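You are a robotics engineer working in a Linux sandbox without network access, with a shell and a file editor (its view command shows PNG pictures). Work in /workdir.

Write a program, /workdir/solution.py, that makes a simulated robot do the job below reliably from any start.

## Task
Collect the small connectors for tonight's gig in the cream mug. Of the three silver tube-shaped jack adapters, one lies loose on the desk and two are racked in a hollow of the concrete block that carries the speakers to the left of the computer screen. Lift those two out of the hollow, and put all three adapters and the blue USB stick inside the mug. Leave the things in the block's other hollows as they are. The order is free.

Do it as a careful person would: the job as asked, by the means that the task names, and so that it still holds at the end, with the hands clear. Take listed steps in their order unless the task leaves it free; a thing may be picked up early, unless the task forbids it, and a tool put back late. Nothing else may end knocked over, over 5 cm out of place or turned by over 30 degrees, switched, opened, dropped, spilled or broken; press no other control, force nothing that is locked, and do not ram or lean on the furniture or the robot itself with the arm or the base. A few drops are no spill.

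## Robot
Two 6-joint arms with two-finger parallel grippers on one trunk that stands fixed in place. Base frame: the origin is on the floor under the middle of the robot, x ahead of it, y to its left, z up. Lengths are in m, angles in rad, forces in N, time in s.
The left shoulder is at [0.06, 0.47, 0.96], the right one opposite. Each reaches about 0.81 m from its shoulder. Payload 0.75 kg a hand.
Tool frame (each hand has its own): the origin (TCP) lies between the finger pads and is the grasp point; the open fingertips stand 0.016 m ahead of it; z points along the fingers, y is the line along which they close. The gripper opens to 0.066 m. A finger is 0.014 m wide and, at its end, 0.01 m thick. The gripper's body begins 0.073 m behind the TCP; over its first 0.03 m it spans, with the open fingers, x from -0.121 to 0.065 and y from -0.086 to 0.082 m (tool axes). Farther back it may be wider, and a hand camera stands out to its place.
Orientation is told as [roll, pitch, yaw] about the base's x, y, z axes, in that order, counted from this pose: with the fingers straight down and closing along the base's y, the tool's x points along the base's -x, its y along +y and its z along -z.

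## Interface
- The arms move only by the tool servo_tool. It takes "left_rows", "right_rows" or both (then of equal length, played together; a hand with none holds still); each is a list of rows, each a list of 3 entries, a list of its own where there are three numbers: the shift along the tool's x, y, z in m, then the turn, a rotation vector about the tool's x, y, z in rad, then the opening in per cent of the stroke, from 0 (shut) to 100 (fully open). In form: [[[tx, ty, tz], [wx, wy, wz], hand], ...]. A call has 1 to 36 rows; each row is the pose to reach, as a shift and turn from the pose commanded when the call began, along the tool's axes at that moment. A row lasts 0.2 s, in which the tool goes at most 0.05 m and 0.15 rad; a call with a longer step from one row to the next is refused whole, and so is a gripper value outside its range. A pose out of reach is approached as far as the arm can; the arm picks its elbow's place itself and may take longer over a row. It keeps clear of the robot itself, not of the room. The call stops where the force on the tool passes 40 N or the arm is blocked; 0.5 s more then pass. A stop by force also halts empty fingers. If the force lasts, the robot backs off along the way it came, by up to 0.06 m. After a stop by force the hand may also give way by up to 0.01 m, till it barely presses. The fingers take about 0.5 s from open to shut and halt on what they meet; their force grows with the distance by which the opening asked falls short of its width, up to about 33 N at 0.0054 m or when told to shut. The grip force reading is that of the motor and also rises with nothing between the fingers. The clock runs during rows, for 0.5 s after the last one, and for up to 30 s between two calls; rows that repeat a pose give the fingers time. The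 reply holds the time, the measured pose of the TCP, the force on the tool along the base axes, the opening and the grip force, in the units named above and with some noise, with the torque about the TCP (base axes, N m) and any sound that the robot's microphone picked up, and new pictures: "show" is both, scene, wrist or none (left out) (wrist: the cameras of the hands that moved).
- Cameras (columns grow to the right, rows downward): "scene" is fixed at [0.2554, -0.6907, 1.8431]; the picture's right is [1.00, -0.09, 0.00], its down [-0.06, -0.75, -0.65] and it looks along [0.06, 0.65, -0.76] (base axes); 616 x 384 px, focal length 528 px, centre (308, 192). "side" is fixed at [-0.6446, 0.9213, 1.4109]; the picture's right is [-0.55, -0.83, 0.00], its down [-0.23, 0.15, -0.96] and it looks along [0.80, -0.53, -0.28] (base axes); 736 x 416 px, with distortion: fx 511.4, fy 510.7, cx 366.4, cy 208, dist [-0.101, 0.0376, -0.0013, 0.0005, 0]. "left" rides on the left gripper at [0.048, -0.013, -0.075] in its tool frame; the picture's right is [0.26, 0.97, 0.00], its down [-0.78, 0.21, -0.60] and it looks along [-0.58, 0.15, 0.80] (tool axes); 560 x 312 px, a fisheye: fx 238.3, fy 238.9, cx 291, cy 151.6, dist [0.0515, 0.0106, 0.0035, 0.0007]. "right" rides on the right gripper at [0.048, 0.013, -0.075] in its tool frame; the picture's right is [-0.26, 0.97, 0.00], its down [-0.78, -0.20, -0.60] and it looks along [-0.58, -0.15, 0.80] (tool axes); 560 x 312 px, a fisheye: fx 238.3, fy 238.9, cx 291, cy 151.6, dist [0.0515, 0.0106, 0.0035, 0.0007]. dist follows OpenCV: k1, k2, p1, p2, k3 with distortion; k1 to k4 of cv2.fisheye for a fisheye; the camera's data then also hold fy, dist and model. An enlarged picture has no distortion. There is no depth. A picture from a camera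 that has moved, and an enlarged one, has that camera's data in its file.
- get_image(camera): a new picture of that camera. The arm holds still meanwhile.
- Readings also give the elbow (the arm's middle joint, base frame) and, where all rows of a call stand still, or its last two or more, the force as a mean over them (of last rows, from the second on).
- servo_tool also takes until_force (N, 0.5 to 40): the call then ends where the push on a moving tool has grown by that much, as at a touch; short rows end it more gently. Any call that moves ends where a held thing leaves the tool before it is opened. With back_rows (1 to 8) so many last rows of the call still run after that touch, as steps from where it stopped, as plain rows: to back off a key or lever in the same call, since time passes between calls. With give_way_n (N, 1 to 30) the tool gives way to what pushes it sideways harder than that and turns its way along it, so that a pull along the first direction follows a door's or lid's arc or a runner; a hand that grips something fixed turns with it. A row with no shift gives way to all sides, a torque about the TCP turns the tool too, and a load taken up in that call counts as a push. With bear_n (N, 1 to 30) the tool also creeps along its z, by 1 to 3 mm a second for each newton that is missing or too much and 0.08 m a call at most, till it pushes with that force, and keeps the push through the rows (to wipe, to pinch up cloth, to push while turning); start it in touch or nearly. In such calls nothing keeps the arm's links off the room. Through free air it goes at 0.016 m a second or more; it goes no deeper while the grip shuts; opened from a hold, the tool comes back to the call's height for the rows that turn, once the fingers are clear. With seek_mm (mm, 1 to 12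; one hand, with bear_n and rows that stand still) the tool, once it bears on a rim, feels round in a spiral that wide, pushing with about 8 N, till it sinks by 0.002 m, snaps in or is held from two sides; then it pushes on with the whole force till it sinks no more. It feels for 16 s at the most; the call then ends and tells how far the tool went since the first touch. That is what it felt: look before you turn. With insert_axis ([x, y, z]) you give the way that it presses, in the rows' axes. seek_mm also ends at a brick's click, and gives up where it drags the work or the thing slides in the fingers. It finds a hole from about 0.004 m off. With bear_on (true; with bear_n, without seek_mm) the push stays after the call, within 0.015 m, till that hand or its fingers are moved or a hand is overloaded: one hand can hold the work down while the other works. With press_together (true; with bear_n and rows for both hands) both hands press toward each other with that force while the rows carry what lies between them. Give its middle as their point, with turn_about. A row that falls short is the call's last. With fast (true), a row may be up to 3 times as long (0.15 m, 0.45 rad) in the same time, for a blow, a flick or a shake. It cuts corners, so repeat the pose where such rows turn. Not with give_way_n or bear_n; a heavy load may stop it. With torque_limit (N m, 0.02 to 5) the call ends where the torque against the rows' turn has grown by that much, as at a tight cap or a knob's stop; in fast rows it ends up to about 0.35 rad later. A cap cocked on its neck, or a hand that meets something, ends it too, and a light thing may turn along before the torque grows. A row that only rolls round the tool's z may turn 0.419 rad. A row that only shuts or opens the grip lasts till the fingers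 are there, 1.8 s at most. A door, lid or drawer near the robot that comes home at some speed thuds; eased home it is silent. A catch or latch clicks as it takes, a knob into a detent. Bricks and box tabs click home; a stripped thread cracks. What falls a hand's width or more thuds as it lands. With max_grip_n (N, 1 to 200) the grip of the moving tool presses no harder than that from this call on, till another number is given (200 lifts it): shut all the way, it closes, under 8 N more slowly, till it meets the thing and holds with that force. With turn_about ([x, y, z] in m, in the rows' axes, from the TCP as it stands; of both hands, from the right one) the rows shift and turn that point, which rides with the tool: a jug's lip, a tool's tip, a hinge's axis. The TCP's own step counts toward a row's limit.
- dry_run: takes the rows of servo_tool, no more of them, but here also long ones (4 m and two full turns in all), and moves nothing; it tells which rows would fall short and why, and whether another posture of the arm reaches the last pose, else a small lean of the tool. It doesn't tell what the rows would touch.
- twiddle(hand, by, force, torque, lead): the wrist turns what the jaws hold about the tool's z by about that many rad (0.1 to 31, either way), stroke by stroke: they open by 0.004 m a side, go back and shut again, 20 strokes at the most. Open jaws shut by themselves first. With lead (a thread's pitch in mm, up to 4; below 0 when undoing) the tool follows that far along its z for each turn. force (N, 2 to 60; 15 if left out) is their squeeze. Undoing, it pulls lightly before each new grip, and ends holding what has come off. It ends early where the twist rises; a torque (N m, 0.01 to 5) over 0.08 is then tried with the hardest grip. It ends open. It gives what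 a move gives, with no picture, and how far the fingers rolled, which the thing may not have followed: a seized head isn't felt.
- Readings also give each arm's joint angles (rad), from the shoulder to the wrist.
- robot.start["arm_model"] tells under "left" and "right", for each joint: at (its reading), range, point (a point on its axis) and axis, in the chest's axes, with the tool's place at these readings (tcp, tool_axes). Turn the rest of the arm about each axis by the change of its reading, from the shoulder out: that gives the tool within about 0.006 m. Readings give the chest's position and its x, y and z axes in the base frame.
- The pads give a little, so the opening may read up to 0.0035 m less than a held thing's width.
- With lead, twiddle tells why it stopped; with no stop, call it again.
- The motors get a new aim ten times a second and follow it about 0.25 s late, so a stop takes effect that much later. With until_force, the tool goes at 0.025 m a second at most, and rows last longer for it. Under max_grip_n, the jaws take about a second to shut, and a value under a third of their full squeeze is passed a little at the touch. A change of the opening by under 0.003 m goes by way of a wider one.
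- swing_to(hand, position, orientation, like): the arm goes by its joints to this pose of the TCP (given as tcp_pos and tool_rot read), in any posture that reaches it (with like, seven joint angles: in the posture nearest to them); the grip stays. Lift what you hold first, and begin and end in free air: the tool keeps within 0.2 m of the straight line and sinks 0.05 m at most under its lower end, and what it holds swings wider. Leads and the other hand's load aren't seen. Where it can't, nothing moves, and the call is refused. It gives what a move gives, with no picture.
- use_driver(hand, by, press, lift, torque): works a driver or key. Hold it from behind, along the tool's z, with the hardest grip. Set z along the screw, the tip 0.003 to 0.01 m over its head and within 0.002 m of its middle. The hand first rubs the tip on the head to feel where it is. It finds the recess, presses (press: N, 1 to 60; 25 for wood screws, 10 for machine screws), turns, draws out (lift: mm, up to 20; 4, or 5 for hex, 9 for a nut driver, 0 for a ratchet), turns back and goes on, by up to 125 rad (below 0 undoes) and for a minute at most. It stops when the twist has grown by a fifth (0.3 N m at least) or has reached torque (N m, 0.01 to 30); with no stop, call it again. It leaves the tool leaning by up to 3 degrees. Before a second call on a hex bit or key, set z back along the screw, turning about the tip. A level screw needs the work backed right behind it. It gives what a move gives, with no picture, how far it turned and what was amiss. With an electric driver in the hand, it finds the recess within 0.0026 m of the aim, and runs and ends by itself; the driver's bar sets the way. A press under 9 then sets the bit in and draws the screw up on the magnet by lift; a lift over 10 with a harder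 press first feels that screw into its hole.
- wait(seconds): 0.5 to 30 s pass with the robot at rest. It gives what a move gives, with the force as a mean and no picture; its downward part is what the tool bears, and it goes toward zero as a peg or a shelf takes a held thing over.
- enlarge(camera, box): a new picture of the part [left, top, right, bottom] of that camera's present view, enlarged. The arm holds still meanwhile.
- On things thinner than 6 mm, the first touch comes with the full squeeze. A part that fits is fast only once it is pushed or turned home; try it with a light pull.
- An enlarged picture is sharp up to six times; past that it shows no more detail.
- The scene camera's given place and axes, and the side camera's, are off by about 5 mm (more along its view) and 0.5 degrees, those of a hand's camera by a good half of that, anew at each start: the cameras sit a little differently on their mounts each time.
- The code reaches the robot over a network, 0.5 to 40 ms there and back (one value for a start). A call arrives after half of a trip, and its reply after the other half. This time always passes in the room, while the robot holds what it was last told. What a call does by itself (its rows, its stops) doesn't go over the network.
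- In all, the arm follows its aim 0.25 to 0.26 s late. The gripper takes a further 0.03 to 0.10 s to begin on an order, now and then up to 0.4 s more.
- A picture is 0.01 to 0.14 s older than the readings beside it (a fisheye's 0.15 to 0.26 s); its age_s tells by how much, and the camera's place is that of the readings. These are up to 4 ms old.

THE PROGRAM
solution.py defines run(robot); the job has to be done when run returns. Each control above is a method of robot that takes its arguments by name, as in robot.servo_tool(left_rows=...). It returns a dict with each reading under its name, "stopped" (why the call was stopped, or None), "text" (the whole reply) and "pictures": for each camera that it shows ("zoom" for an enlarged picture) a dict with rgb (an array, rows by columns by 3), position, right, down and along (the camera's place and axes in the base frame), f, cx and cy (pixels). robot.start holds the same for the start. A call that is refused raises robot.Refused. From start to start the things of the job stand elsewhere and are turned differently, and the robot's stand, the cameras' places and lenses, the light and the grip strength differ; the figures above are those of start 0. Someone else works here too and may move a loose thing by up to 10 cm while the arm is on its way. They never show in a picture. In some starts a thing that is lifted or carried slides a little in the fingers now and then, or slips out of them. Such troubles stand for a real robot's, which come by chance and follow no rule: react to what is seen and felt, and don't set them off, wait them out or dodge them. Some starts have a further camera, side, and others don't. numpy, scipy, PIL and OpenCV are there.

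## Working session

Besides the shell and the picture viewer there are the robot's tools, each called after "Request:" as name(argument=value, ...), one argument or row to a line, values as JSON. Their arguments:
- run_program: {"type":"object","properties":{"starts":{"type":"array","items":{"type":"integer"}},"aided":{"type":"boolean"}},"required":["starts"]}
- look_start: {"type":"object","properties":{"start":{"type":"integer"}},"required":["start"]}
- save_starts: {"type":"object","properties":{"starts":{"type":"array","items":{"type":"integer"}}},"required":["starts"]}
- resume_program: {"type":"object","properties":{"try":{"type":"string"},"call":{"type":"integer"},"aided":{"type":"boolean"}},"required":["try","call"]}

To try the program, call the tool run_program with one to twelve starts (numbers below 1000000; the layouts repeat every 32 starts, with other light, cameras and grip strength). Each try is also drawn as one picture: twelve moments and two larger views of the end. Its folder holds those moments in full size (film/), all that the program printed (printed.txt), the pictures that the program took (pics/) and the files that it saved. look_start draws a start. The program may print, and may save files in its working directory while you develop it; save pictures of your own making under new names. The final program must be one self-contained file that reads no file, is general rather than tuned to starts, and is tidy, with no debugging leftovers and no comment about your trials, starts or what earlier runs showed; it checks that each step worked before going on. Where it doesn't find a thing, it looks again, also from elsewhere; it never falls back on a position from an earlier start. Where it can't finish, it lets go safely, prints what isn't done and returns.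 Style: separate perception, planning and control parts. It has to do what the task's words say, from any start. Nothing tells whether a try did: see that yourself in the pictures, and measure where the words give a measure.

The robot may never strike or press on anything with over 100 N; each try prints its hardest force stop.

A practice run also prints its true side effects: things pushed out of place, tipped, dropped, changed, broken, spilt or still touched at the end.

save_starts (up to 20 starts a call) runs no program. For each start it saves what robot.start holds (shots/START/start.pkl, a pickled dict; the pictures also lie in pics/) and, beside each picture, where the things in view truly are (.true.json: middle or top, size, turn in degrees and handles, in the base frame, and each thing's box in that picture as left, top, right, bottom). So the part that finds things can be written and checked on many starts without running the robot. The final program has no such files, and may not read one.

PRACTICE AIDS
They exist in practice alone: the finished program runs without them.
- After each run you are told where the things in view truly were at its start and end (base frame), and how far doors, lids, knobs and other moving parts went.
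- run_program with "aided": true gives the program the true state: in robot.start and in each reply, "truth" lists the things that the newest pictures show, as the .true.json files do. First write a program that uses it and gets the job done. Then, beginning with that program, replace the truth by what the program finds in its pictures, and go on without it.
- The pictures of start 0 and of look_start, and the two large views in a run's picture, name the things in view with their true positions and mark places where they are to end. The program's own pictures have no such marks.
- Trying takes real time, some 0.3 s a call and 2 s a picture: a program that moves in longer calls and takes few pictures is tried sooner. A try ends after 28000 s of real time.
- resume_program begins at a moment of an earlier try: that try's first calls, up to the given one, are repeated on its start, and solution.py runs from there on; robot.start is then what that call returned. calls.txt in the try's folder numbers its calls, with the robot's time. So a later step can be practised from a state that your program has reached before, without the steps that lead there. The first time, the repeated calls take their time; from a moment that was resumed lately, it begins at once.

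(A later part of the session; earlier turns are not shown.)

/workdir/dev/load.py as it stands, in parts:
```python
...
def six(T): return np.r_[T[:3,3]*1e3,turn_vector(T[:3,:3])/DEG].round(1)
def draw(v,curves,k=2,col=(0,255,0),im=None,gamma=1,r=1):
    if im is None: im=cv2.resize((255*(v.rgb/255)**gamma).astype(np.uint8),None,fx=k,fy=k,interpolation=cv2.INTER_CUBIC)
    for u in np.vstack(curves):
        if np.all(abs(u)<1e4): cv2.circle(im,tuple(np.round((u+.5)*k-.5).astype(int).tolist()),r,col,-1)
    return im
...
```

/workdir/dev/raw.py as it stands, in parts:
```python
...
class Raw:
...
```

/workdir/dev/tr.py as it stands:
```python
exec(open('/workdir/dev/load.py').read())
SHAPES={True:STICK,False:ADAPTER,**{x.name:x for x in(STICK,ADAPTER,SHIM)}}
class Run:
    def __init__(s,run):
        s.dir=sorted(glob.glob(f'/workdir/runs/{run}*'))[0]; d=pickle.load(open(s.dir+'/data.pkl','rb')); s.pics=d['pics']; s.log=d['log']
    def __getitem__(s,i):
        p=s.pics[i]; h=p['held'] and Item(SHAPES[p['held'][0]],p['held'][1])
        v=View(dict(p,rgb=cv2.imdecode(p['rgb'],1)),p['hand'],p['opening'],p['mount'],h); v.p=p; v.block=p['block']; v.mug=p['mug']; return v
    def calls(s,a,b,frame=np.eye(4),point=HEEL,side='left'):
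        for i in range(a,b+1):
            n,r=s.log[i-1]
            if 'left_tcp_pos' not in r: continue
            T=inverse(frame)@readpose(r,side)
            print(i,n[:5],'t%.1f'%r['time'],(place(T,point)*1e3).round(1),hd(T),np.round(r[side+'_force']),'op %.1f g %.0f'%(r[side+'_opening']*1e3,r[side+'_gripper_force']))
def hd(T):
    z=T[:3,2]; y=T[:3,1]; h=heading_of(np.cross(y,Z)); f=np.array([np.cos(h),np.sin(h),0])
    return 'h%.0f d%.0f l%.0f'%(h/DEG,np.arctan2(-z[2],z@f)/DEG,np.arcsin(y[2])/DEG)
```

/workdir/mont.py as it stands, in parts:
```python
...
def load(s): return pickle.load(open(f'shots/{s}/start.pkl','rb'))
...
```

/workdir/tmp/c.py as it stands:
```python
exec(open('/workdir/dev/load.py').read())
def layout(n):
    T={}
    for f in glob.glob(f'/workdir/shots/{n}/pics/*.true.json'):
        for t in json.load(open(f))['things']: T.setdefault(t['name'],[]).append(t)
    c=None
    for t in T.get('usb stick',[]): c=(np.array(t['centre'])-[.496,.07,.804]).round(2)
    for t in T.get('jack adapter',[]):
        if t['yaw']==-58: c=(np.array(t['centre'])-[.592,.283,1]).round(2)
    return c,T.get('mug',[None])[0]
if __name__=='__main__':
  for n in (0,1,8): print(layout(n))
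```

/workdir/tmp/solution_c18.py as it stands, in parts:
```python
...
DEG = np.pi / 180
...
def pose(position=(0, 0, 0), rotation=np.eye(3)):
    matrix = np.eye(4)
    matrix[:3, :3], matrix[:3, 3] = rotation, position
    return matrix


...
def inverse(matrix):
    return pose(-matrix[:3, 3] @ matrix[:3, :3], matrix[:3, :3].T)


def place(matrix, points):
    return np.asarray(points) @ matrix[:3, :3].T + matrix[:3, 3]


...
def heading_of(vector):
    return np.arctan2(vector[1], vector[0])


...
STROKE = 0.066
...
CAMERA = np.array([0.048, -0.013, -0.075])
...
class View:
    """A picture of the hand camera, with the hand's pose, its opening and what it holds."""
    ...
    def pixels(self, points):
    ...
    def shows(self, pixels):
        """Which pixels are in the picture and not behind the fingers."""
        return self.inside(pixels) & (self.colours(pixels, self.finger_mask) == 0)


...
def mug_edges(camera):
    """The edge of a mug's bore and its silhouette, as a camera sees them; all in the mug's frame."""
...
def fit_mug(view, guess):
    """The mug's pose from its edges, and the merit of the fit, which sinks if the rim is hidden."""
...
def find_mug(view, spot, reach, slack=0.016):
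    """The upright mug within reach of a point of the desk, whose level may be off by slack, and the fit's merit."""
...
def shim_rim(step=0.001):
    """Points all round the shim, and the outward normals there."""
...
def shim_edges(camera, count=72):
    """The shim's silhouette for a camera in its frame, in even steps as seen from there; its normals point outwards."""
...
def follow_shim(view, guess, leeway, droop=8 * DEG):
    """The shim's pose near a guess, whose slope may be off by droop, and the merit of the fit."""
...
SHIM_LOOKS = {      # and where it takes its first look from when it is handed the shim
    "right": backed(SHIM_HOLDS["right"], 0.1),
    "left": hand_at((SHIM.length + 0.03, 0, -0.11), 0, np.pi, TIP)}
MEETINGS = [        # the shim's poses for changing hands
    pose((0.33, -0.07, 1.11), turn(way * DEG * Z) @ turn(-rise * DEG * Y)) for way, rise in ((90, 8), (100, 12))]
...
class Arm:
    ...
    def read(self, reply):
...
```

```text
truly, at the end (base frame, m): jack adapter middle [0.369, -0.028, 0.813], turned -98.0 degrees; mug middle [0.386, -0.008, 0.847], turned 15.0 degrees; jack adapter middle [0.378, -0.01, 0.813], turned -87.0 degrees; jack adapter middle [0.395, -0.019, 0.831], turned 25.0 degrees; usb stick middle [0.37, 0.003, 0.816], turned -154.0 degrees; recorder check button middle [0.514, 0.278, 0.875], slid to -0.0 (shut 0.0, open 0.002); recorder new button middle [0.51, 0.296, 0.875], slid to -0.0 (shut 0.0, open 0.002); recorder play button middle [0.518, 0.26, 0.875], slid to -0.0 (shut 0.0, open 0.002); recorder power button middle [0.506, 0.314, 0.875], slid to -0.0 (shut 0.0, open 0.002); recorder record button middle [0.522, 0.242, 0.875], slid to -0.0 (shut 0.0, open 0.002); portable recorder middle [0.538, 0.283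, 0.848], turned -78.0 degrees; pocket tuner middle [0.661, 0.176, 1.013], turned -59.0 degrees; left key middle [0.383, -0.561, 0.807], slid to -0.0 (shut 0.0, open 0.002); ctrl key middle [0.384, -0.529, 0.807], slid to -0.0 (shut 0.0, open 0.002); down key middle [0.382, -0.58, 0.807], slid to -0.0 (shut 0.0, open 0.002); right key middle [0.382, -0.599, 0.807], slid to -0.0 (shut 0.0, open 0.002)
truly, parts that move: floor lamp switch turns from 0 (shut) to 24 (open) degrees: 24 at the start, 24 to 24 on the way, 24 at the end; ctrl key slides from 0 (shut) to 2 (open) mm: -0 at the start, -0 to -0 on the way, -0 at the end; shift key slides from 0 (shut) to 2 (open) mm: -0 at the start, -0 to -0 on the way, -0 at the end; interface link button slides from 0 (shut) to 2 (open) mm: -0 at the start, -0 to -0 on the way, -0 at the end; interface mute button slides from 0 (shut) to 2 (open) mm: -0 at the start, -0 to -0 on the way, -0 at the end; caps key slides from 0 (shut) to 2 (open) mm: -0 at the start, -0 to -0 on the way, -0 at the end; piano f 2 key turns from 0 (shut) to 3 (open) degrees: -0 at the start, -0 to -0 on the way, -0 at the end; piano g 2 key turns from 0 (shut) to 3 (open) degrees: -0 at the start, -0 to -0 on the way, -0 at the end
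A jack adapter is in the mug.
A jack adapter is in the mug.
A jack adapter is in the mug.
A USB stick is in the mug.
All four connectors are in the mug.

start 396: the program ran to its end; ended at 439 s after 244 calls; force stops 0; side effects: none; picture: runs/085_start396/film.png
truly, at the start (base frame, m): jack adapter middle [0.692, 0.283, 1.0], turned -58.0 degrees; mug middle [0.456, -0.052, 0.847], turned -32.0 degrees; jack adapter middle [0.714, 0.25, 1.0], turned -60.0 degrees; jack adapter middle [0.524, 0.13, 0.806], turned -90.0 degrees; usb stick middle [0.596, 0.07, 0.804], turned -90.0 degrees; ctrl key middle [0.49, -0.289, 0.807], slid to -0.0 (shut 0.0, open 0.002); piano f 2 key middle [0.441, -0.119, 0.73], turned to -0.0 degrees (shut 0.0, open 3.0); piano g 2 key middle [0.442, -0.142, 0.73], turned to -0.0 degrees (shut 0.0, open 3.0); piano e 2 key middle [0.442, -0.096, 0.73], turned to -0.0 degrees (shut 0.0, open 3.0); piano a 2 key middle [0.442, -0.167, 0.73], turned to -0.0 degrees (shut 0.0, open 3.0); piano d 2 key middle [0.443, -0.072, 0.731], turned to -0.0 degrees (shut 0.0, open 3.0); piano b 2 key middle [0.441, -0.19, 0.73], turned to -0.0 degrees (shut 0.0, open 3.0); fn key middle [0.489, -0.313, 0.807], slid to -0.0 (shut 0.0, open 0.002); piano c 2 key middle [0.442, -0.048, 0.73], turned to -0.0 degrees (shut 0.0, open 3.0); piano c 3 key middle [0.442, -0.213, 0.73], turned to -0.0 degrees (shut 0.0, open 3.0); shift key middle [0.508, -0.299, 0.809], slid to -0.0 (shut 0.0, open 0.002)
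truly, at the end (base frame, m): jack adapter middle [0.417, -0.034, 0.831], turned -83.0 degrees; mug middle [0.456, -0.052, 0.847], turned -32.0 degrees; jack adapter middle [0.447, -0.038, 0.813], turned -122.0 degrees; jack adapter middle [0.432, -0.059, 0.813], turned -114.0 degrees; usb stick middle [0.445, -0.055, 0.837], turned -162.0 degrees; recorder new button middle [0.61, 0.296, 0.875], slid to -0.0 (shut 0.0, open 0.002); recorder power button middle [0.606, 0.314, 0.875], slid to -0.0 (shut 0.0, open 0.002); recorder check button middle [0.614, 0.278, 0.875], slid to -0.0 (shut 0.0, open 0.002); recorder play button middle [0.618, 0.26, 0.875], slid to -0.0 (shut 0.0, open 0.002); recorder record button middle [0.622, 0.242, 0.875], slid to -0.0 (shut 0.0, open 0.002); portable recorder middle [0.638, 0.283, 0.848], turned -78.0 degrees; pocket tuner middle [0.761, 0.176, 1.013], turned -59.0 degrees; left key middle [0.483, -0.561, 0.807], slid to -0.0 (shut 0.0, open 0.002); ctrl key middle [0.484, -0.529, 0.807], slid to -0.0 (shut 0.0, open 0.002); down key middle [0.482, -0.58, 0.807], slid to -0.0 (shut 0.0, open 0.002); right key middle [0.482, -0.599, 0.807], slid to -0.0 (shut 0.0, open 0.002)
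truly, parts that move: ctrl key slides from 0 (shut) to 2 (open) mm: -0 at the start, -0 to -0 on the way, -0 at the end; piano f 2 key turns from 0 (shut) to 3 (open) degrees: -0 at the start, -0 to -0 on the way, -0 at the end; piano g 2 key turns from 0 (shut) to 3 (open) degrees: -0 at the start, -0 to -0 on the way, -0 at the end; piano e 2 key turns from 0 (shut) to 3 (open) degrees: -0 at the start, -0 to -0 on the way, -0 at the end; piano a 2 key turns from 0 (shut) to 3 (open) degrees: -0 at the start, -0 to -0 on the way, -0 at the end; piano d 2 key turns from 0 (shut) to 3 (open) degrees: -0 at the start, -0 to -0 on the way, -0 at the end; piano b 2 key turns from 0 (shut) to 3 (open) degrees: -0 at the start, -0 to -0 on the way, -0 at the end; fn key slides from 0 (shut) to 2 (open) mm: -0 at the start, -0 to -0 on the way, -0 at the end
A jack adapter is in the mug.
A jack adapter is in the mug.
A jack adapter is in the mug.
A USB stick is in the mug.
All four connectors are in the mug.

start 397: the program ran to its end; ended at 427 s after 224 calls; force stops 0; side effects: none; picture: runs/085_start397/film.png
truly, at the start (base frame, m): jack adapter middle [0.642, 0.283, 1.0], turned -58.0 degrees; mug middle [0.456, -0.02, 0.847], turned 177.0 degrees; jack adapter middle [0.664, 0.25, 1.0], turned -60.0 degrees; jack adapter middle [0.474, 0.13, 0.806], turned -90.0 degrees; usb stick middle [0.546, 0.07, 0.804], turned -90.0 degrees; floor lamp switch middle [0.585, 0.93, 0.991], turned to 24.0 degrees (shut 0.0, open 24.0); piano f 2 key middle [0.391, -0.119, 0.73], turned to -0.0 degrees (shut 0.0, open 3.0); piano e 2 key middle [0.392, -0.097, 0.73], turned to -0.0 degrees (shut 0.0, open 3.0); ctrl key middle [0.44, -0.289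, 0.807], slid to -0.0 (shut 0.0, open 0.002); piano d 2 key middle [0.393, -0.072, 0.731], turned to -0.0 degrees (shut 0.0, open 3.0); piano g 2 key middle [0.392, -0.143, 0.73], turned to -0.0 degrees (shut 0.0, open 3.0); piano c 2 key middle [0.392, -0.048, 0.73], turned to -0.0 degrees (shut 0.0, open 3.0); piano a 2 key middle [0.392, -0.167, 0.73], turned to -0.0 degrees (shut 0.0, open 3.0); piano b 2 key middle [0.391, -0.191, 0.73], turned to -0.0 degrees (shut 0.0, open 3.0); shift key middle [0.458, -0.299, 0.809], slid to -0.0 (shut 0.0, open 0.002); piano c 3 key middle [0.392, -0.213, 0.73], turned to -0.0 degrees (shut 0.0, open 3.0)
truly, at the end (base frame, m): jack adapter middle [0.461, -0.032, 0.813], turned -133.0 degrees; mug middle [0.453, -0.02, 0.847], turned 172.0 degrees; jack adapter middle [0.476, -0.01, 0.812], turned 51.0 degrees; jack adapter middle [0.472, -0.029, 0.812], turned 48.0 degrees; usb stick middle [0.477, -0.018, 0.82], turned 59.0 degrees; recorder new button middle [0.56, 0.296, 0.875], slid to -0.0 (shut 0.0, open 0.002); recorder power button middle [0.556, 0.314, 0.875], slid to -0.0 (shut 0.0, open 0.002); recorder check button middle [0.564, 0.278, 0.875], slid to -0.0 (shut 0.0, open 0.002); recorder play button middle [0.568, 0.26, 0.875], slid to -0.0 (shut 0.0, open 0.002); recorder record button middle [0.572, 0.242, 0.875], slid to -0.0 (shut 0.0, open 0.002); portable recorder middle [0.588, 0.283, 0.848], turned -78.0 degrees; pocket tuner middle [0.711, 0.176, 1.013], turned -59.0 degrees; left key middle [0.433, -0.561, 0.807], slid to -0.0 (shut 0.0, open 0.002); down key middle [0.432, -0.58, 0.807], slid to -0.0 (shut 0.0, open 0.002); ctrl key middle [0.433, -0.529, 0.807], slid to -0.0 (shut 0.0, open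 0.002); right key middle [0.432, -0.599, 0.807], slid to -0.0 (shut 0.0, open 0.002)
truly, parts that move: floor lamp switch turns from 0 (shut) to 24 (open) degrees: 24 at the start, 24 to 24 on the way, 24 at the end; piano f 2 key turns from 0 (shut) to 3 (open) degrees: -0 at the start, -0 to -0 on the way, -0 at the end; piano e 2 key turns from 0 (shut) to 3 (open) degrees: -0 at the start, -0 to -0 on the way, -0 at the end; ctrl key slides from 0 (shut) to 2 (open) mm: -0 at the start, -0 to -0 on the way, -0 at the end; piano d 2 key turns from 0 (shut) to 3 (open) degrees: -0 at the start, -0 to -0 on the way, -0 at the end; piano g 2 key turns from 0 (shut) to 3 (open) degrees: -0 at the start, -0 to -0 on the way, -0 at the end; piano c 2 key turns from 0 (shut) to 3 (open) degrees: -0 at the start, -0 to -0 on the way, -0 at the end; piano a 2 key turns from 0 (shut) to 3 (open) degrees: -0 at the start, -0 to -0 on the way, -0 at the end
A jack adapter is in the mug.
A jack adapter is in the mug.
A jack adapter is in the mug.
A USB stick is in the mug.
All four connectors are in the mug.
```

```bash
cd /workdir; cat dev/raw.py; cat tmp/grid.py; ls runs/085_start387/pics/*.png | sed 's/.*\///; s/.png//' | tr '\n' ' '; ls runs/085_start387 runs/085_start387/film
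```

```text
# views of an untraced run: Raw('078_start368')[call]
exec(open('/workdir/dev/tr.py').read())
_A=np.column_stack([[0.26,0.97,0],[-0.78,0.21,-0.60],[-0.58,0.15,0.80]]); _u,_,_v=np.linalg.svd(_A); CAMPOSE=pose(CAMERA,_u@_v)
class Raw:
    def __init__(s,run):
        s.dir=glob.glob(f'/workdir/runs/{run}*')[0]; s.mount=np.eye(4)
        s.files={int(f.split('/')[-1].split('_')[0]):f for f in sorted(glob.glob(s.dir+'/pics/*.png')) if ('left' in f.split('/')[-1] or 'zoom' in f)}
        s.files.pop(0,None); ids=sorted(s.files)
        s.mount,m=find_mount([s.get(ids[0]),s.get(ids[1]),s.get(ids[2],.022)])
    def get(s,i,opening=STROKE):
        f=s.files[i]; p=json.load(open(f[:-3]+'json')); p['rgb']=cv2.imread(f)[...,::-1]
        cam=pose(p['position'],np.column_stack([p[n] for n in('right','down','along')]))
        v=View(p,cam@inverse(CAMPOSE),opening,s.mount); v.zoom='zoom' in f; return v
    __getitem__=get
import sys,glob
from PIL import Image, ImageDraw
run,lo,hi=sys.argv[1],int(sys.argv[2]),int(sys.argv[3]); W=int(sys.argv[4]) if len(sys.argv)>4 else 320; H=W*312//560; n=1600//W
fs=[(int(f.split('/')[-1].split('_')[0]),f) for f in glob.glob(f'/workdir/runs/{run}/pics/*.png')]
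fs=sorted(x for x in fs if lo<=x[0]<=hi)
im=Image.new('RGB',(W*n,H*((len(fs)+n-1)//n)))
for k,(i,f) in enumerate(fs):
    a=Image.open(f).convert('RGB'); a.thumbnail((W,H)); ImageDraw.Draw(a).text((3,3),f'{i} '+f.split('_')[-1][0],fill=(0,255,0)); im.paste(a,((k%n)*W,(k//n)*H))
im.save('/workdir/tmp/z.png'); print(len(fs))
000_left 000_right 000_scene 000_side 009_left 010_zoom 012_zoom 016_left 020_left 023_left 026_left 029_left 030_zoom 033_left 034_zoom 036_left 037_zoom 042_left 047_left 050_left 056_left 066_left 068_left 081_left 084_left 085_zoom 087_left 088_zoom 091_left 092_zoom 100_right 104_right 105_zoom 121_right 122_zoom 126_right 127_zoom 129_right 147_right 151_right 152_zoom 155_right 156_zoom 159_right 179_left 180_zoom 185_left 186_zoom 189_left 190_zoom 193_left 194_zoom 203_left 206_left 207_left 208_zoom 210_left 211_left 212_zoom 214_left 215_left 216_zoom 221_left 225_left 227_left 230_left 235_left 239_left 241_left 249_left 250_left 251_zoom 253_left 254_left 255_zoom 257_left 258_left 259_zoom 267_right 268_zoom 272_right 273_zoom 280_right 281_zoom 285_right 286_zoom 292_right 293_zoom 298_right 299_zoom 305_right 306_zoom 310_right 311_zoom 313_right 314_zoom 316_right 317_zoom 323_right 324_zoom 329_right 330_zoom 347_left 350_left 351_zoom 353_left 354_zoom 356_left 357_zoom 364_left 367_left 373_left 376_left 387_left 390_left 391_zoom 393_left 394_zoom 396_left 397_zoom 401_left 402_zoom 404_left 408_left 411_left 422_left 432_left 438_left 441_left 451_left 452_zoom 455_left 458_left 460_left 471_left 481_left 487_left 491_left 495_left 497_left 499_left 502_left 505_left 508_left 510_left 512_left 514_left 516_left 519_left 522_left 524_left 526_left 529_left 532_left 534_left 536_left 539_left 542_left 560_left 562_left runs/085_start387:
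calls.txt
film
film.png
pics
printed.txt
solution.py

runs/085_start387/film:
00_0s.png
01_56s.png
02_81s.png
03_123s.png
04_185s.png
05_238s.png
06_334s.png
07_415s.png
08_584s.png
09_806s.png
10_899s.png
11_1001s.png
```

View /workdir/runs/085_start387/film.png

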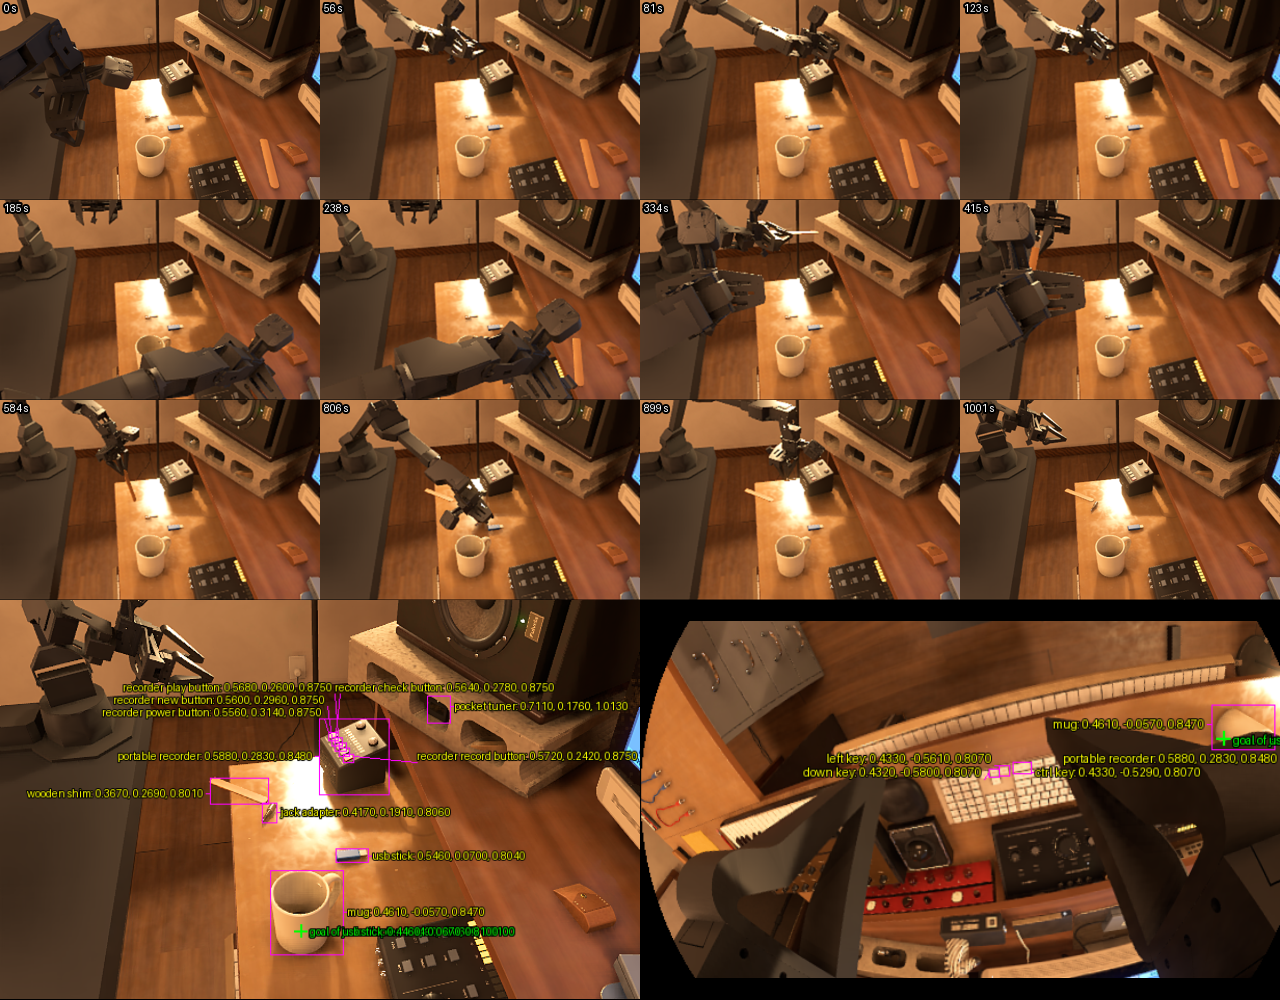

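```bash
cd /workdir; python tmp/grid.py 085_start387 267 330 260; cp tmp/z.png tmp/z1.png; python tmp/grid.py 085_start387 487 542 320
```

```text
24
22
```

View /workdir/tmp/z1.png

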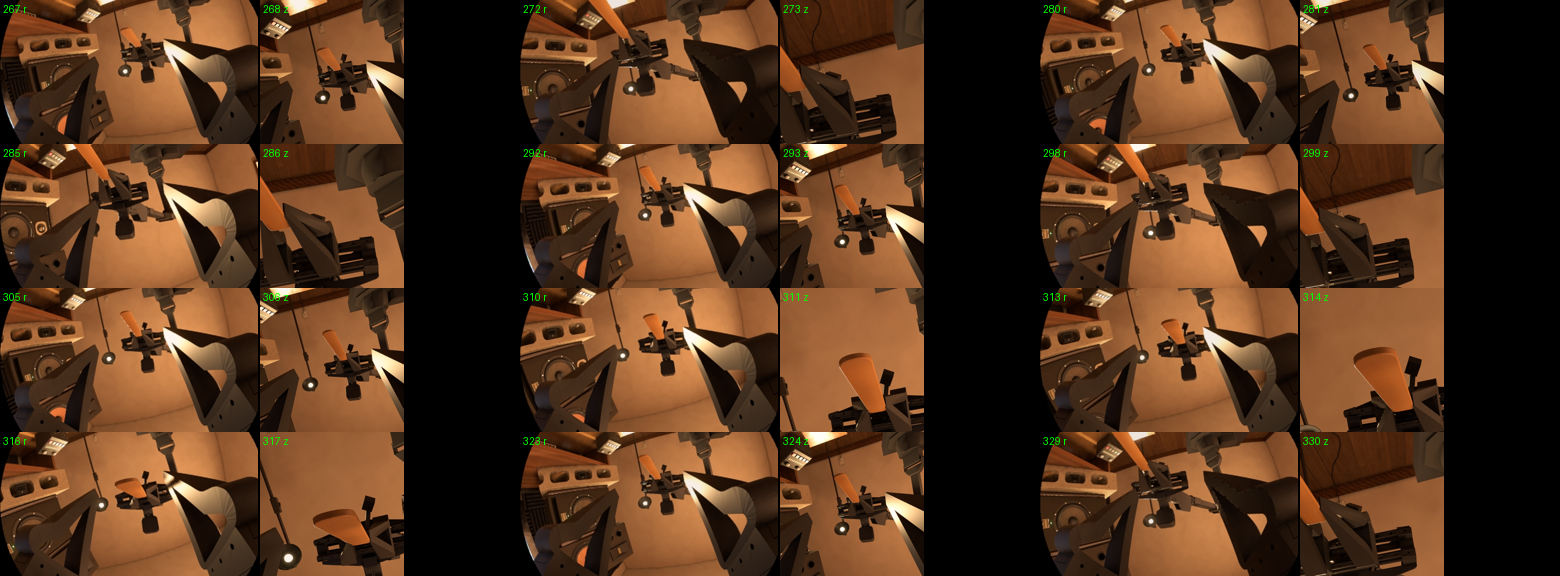

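View /workdir/tmp/z.png

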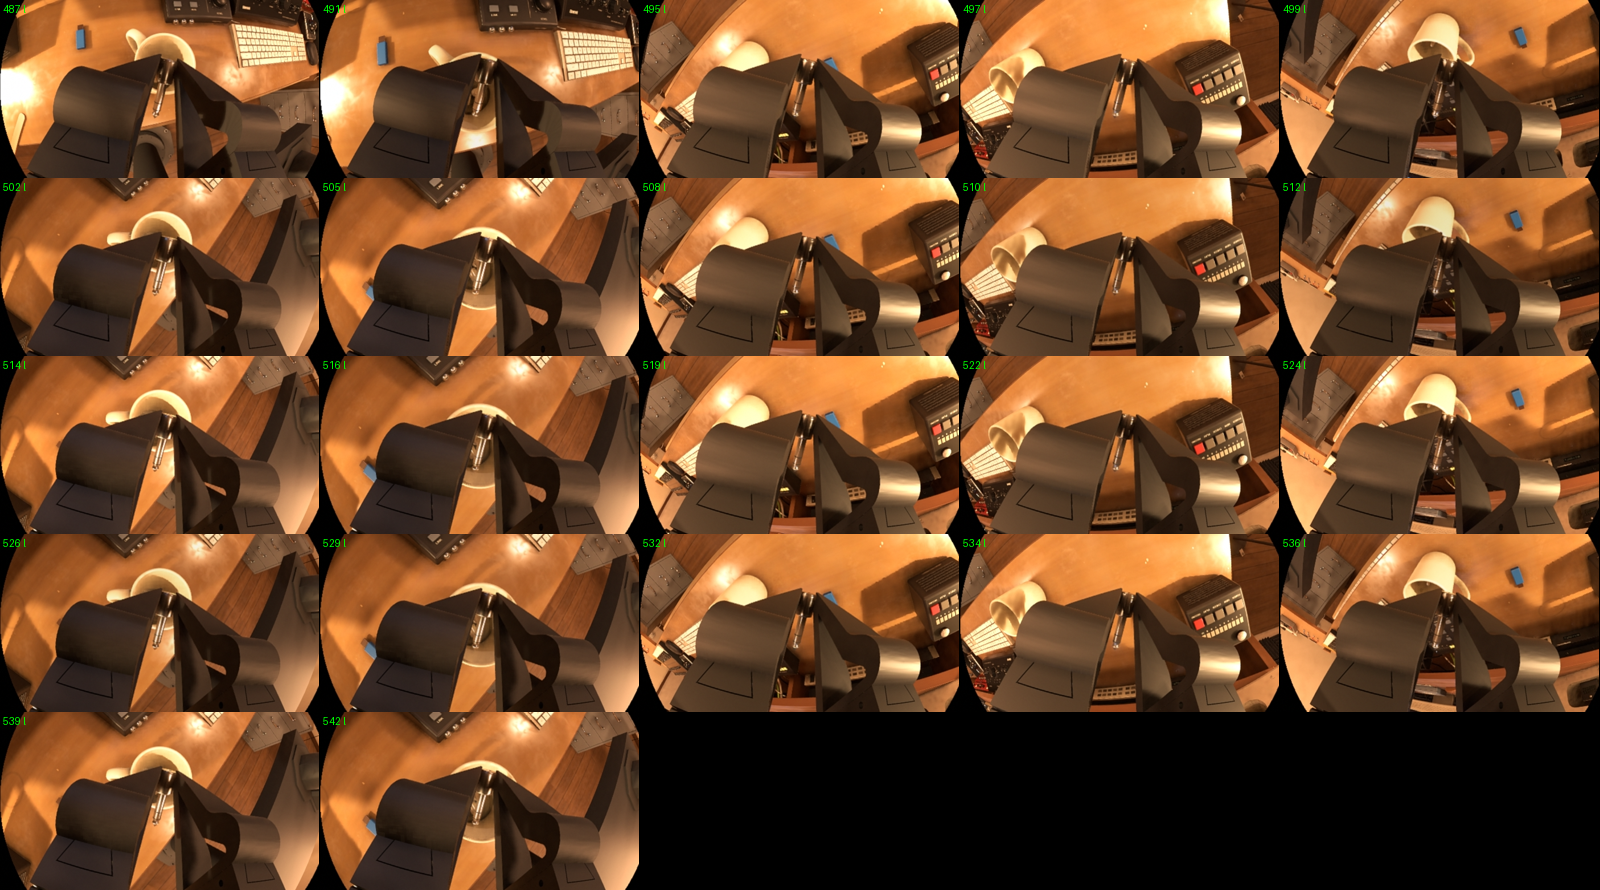

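```bash
cd /workdir; cat > tmp/a.py <<'E'
exec(open('dev/raw.py').read())
r=Raw('085_start387')
M=None
for i in (487,491,502,505,514,516,526,529,539,542):
    v=r.get(i,.0115)
    first=i in(487,502,514,526,539)
    m,q=find_mug(v,np.array([.445,-.067,.8]) if first else M[:3,3],.13 if first else .02)
    if first: M=m
    cam=place(inverse(m),v.camera[:3,3]); e=mug_edges(cam)
    print(i,hd(v.hand),(m[:3,3]*1e3).round(1),'%.2f'%q,'shown %.2f'%v.shows(v.pixels(place(m,e[0]))).mean(), 'direct', [(np.round((a[:3,3]-M[:3,3])*1e3,1),round(b,2)) for a,b in [fit_mug(v,M)]])
E
python tmp/a.py & cat > tmp/b.py <<'E'
exec(open('dev/tr.py').read())
d='/workdir/runs/085_start387/pics/'
_A=np.column_stack([[-0.26,0.97,0],[-0.78,-0.2,-0.60],[-0.58,-0.15,0.80]]); _u,_,_v=np.linalg.svd(_A); CP=pose(CAMERA*[1,-1,1],_u@_v)
def get(i,hand=None):
    f=glob.glob(d+'%03d_*.png'%i)[0]; p=json.load(open(f[:-3]+'json')); p['rgb']=cv2.imread(f)[...,::-1]
    cam=pose(p['position'],np.column_stack([p[n] for n in('right','down','along')]))
    return View(p,cam@inverse(CP) if hand is None else hand,STROKE)
T=[]
for k,i in enumerate((268,281,293,306,324)):
    v=get(i,get(i-1).hand); G=min(MEETINGS,key=lambda M:np.abs(M@SHIM_LOOKS['right']-v.hand).sum()); row=[]
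    for lee,dr in ((.054,24),(.054,8)):
        S,m=follow_shim(v,G,lee,dr*DEG)
        print(i,dr,'%.2f'%m,six(inverse(G)@S) if 0 else ((place(S,.065*X)-place(G,.065*X))*1e3).round(),'h%.1f p%.1f r%.1f'%(heading_of(S[:3,0])/DEG,np.arcsin(S[2,0])/DEG,np.arcsin(S[2,1])/DEG),flush=True)
        im=draw(v,[v.pixels(place(S,shim_rim(.006)[0]))],1,gamma=.8); row.append(cv2.resize(im,(300,300),interpolation=cv2.INTER_AREA)[::-1,::-1])
    T.append(np.vstack(row))
cv2.imwrite('tmp/z.png',np.hstack(T)[...,::-1])
E
python tmp/b.py; wait
```

```text
487 h155 d135 l0 [442.2 -77.5 810.7] 0.62 shown 0.56 direct [(array([ 0.1,  0. , -0.1]), np.float64(0.66))]
491 h155 d135 l0 [443.2 -78.  807.9] 0.19 shown 0.16 direct [(array([ 0.9, -0.3, -2.4]), np.float64(0.2))]
502 h116 d130 l0 [445.5 -72.5 801.2] 0.66 shown 0.56 direct [(array([-0. ,  0.1, -0. ]), np.float64(0.64))]
505 h115 d130 l-0 [442.2 -73.2 803.1] 0.26 shown 0.18 direct [(array([-3.4, -0.8,  2. ]), np.float64(0.29))]
514 h115 d130 l-0 [445.1 -72.6 801.7] 0.60 shown 0.56 direct [(array([-0. ,  0. ,  0.2]), np.float64(0.61))]
516 h115 d130 l0 [442.6 -73.4 803.6] 0.44 shown 0.28 direct [(array([-2.3, -1.8, -0.6]), np.float64(0.41))]
526 h115 d130 l0 [446.  -75.1 799. ] 0.72 shown 0.56 direct [(array([-1. ,  1.8,  3.3]), np.float64(0.69))]
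529 h115 d130 l-0 [443.1 -73.  803.1] 0.31 shown 0.22 direct [(array([-2.6,  1.1,  1.6]), np.float64(0.29))]
539 h115 d130 l0 [445.2 -72.9 801.6] 0.72 shown 0.54 direct [(array([-0. ,  0.1,  0.2]), np.float64(0.72))]
542 h115 d130 l-0 [443.2 -73.2 803.2] 0.37 shown 0.26 direct [(array([-1.8, -1.2, -0.6]), np.float64(0.36))]
268 24 0.92 [-40.  65.  33.] h95.7 p-3.6 r0.7
268 8 0.89 [10. 10.  6.] h92.8 p6.1 r0.8
281 24 0.91 [-52.  56.  39.] h105.8 p0.8 r0.9
281 8 0.85 [ 6. 21.  3.] h103.3 p12.4 r-0.1
293 24 0.91 [-40.  65.  32.] h95.8 p-3.6 r0.7
293 8 0.86 [11. 15. -1.] h93.9 p11.3 r-0.3
306 24 0.86 [ 6. 19.  1.] h103.2 p16.8 r-0.5
306 8 0.86 [ 6. 19.  1.] h103.2 p16.8 r-0.5
324 24 0.90 [-40.  65.  32.] h95.7 p-3.5 r1.0
324 8 0.85 [11.  9.  2.] h93.1 p10.4 r0.2
```

View /workdir/tmp/z.png

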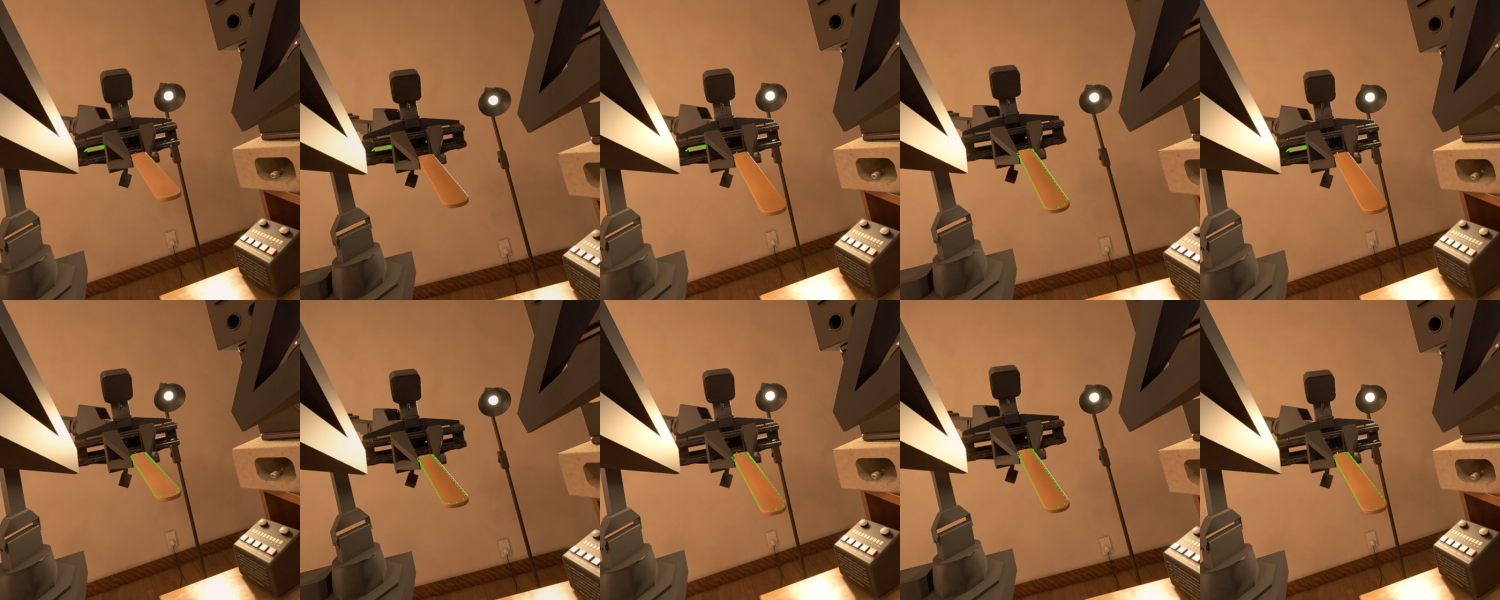

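```bash
cd /workdir; python - <<'E'
s=open('tmp/b.py').read()
s=s[:s.index('T=[]')]+'''
T=[]; G=MEETINGS[1]
for i,lee in ((306,.054),(311,.018),(314,.009),(317,.009)):
    v=get(i,get(i-1).hand); S,m=follow_shim(v,G,lee); c=place(inverse(S),v.camera[:3,3]); G=S
    print(i,'%.2f'%m,(S[:3,3]*1e3).round(),'h%.1f p%.1f r%.1f'%(heading_of(S[:3,0])/DEG,np.arcsin(S[2,0])/DEG,np.arcsin(S[2,1])/DEG),(c*1e3).round(),flush=True)
    im=draw(v,[v.pixels(place(S,shim_edges(c)))],1,gamma=.8); T.append(cv2.resize(im,(380,380),interpolation=cv2.INTER_AREA)[::-1,::-1])
cv2.imwrite('tmp/z.png',np.hstack(T)[...,::-1])
'''
open('tmp/c.py','w').write(s)
E
python tmp/c.py; grep -h -B0 -A12 "pass_shim" runs/0{68,74,75,76,77}*/trace.txt | grep "follow_shim\|pass_shim\|EXC" | awk '{printf "%s ", ($2=="pass_shim")? "\n":$4}'
```

```text
306 0.86 [ 339.  -49. 1106.] h103.2 p16.8 r-0.5 [-160.   35.  106.]
311 0.89 [ 341.  -60. 1109.] h102.9 p17.0 r0.8 [-118.   14.   59.]
314 0.92 [ 342.  -60. 1109.] h102.8 p16.8 r1.9 [-101.   14.   44.]
317 0.69 [ 342.  -48. 1112.] h104.7 p18.0 r2.5 [-86.  20.  23.]

 0.96 0.96 0.84 
 0.94 0.89 0.88 0.99 
 0.93 0.94 0.92 
 0.98 0.94 0.92 0.94 
 0.75 0.98 0.88 
 0.87 0.94 0.88 0.99 
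 0.94 0.93 0.86 
 0.94 0.94 0.94 1.00 
 0.97 0.98 0.89 
 0.96 0.96 0.93 1.00 
 0.98 0.98 0.85 
 0.92 0.97 0.89 1.00 
 0.65 sight_shim 
 0.73 0.93 0.82 
 0.95 0.92 0.89 0.99 
```

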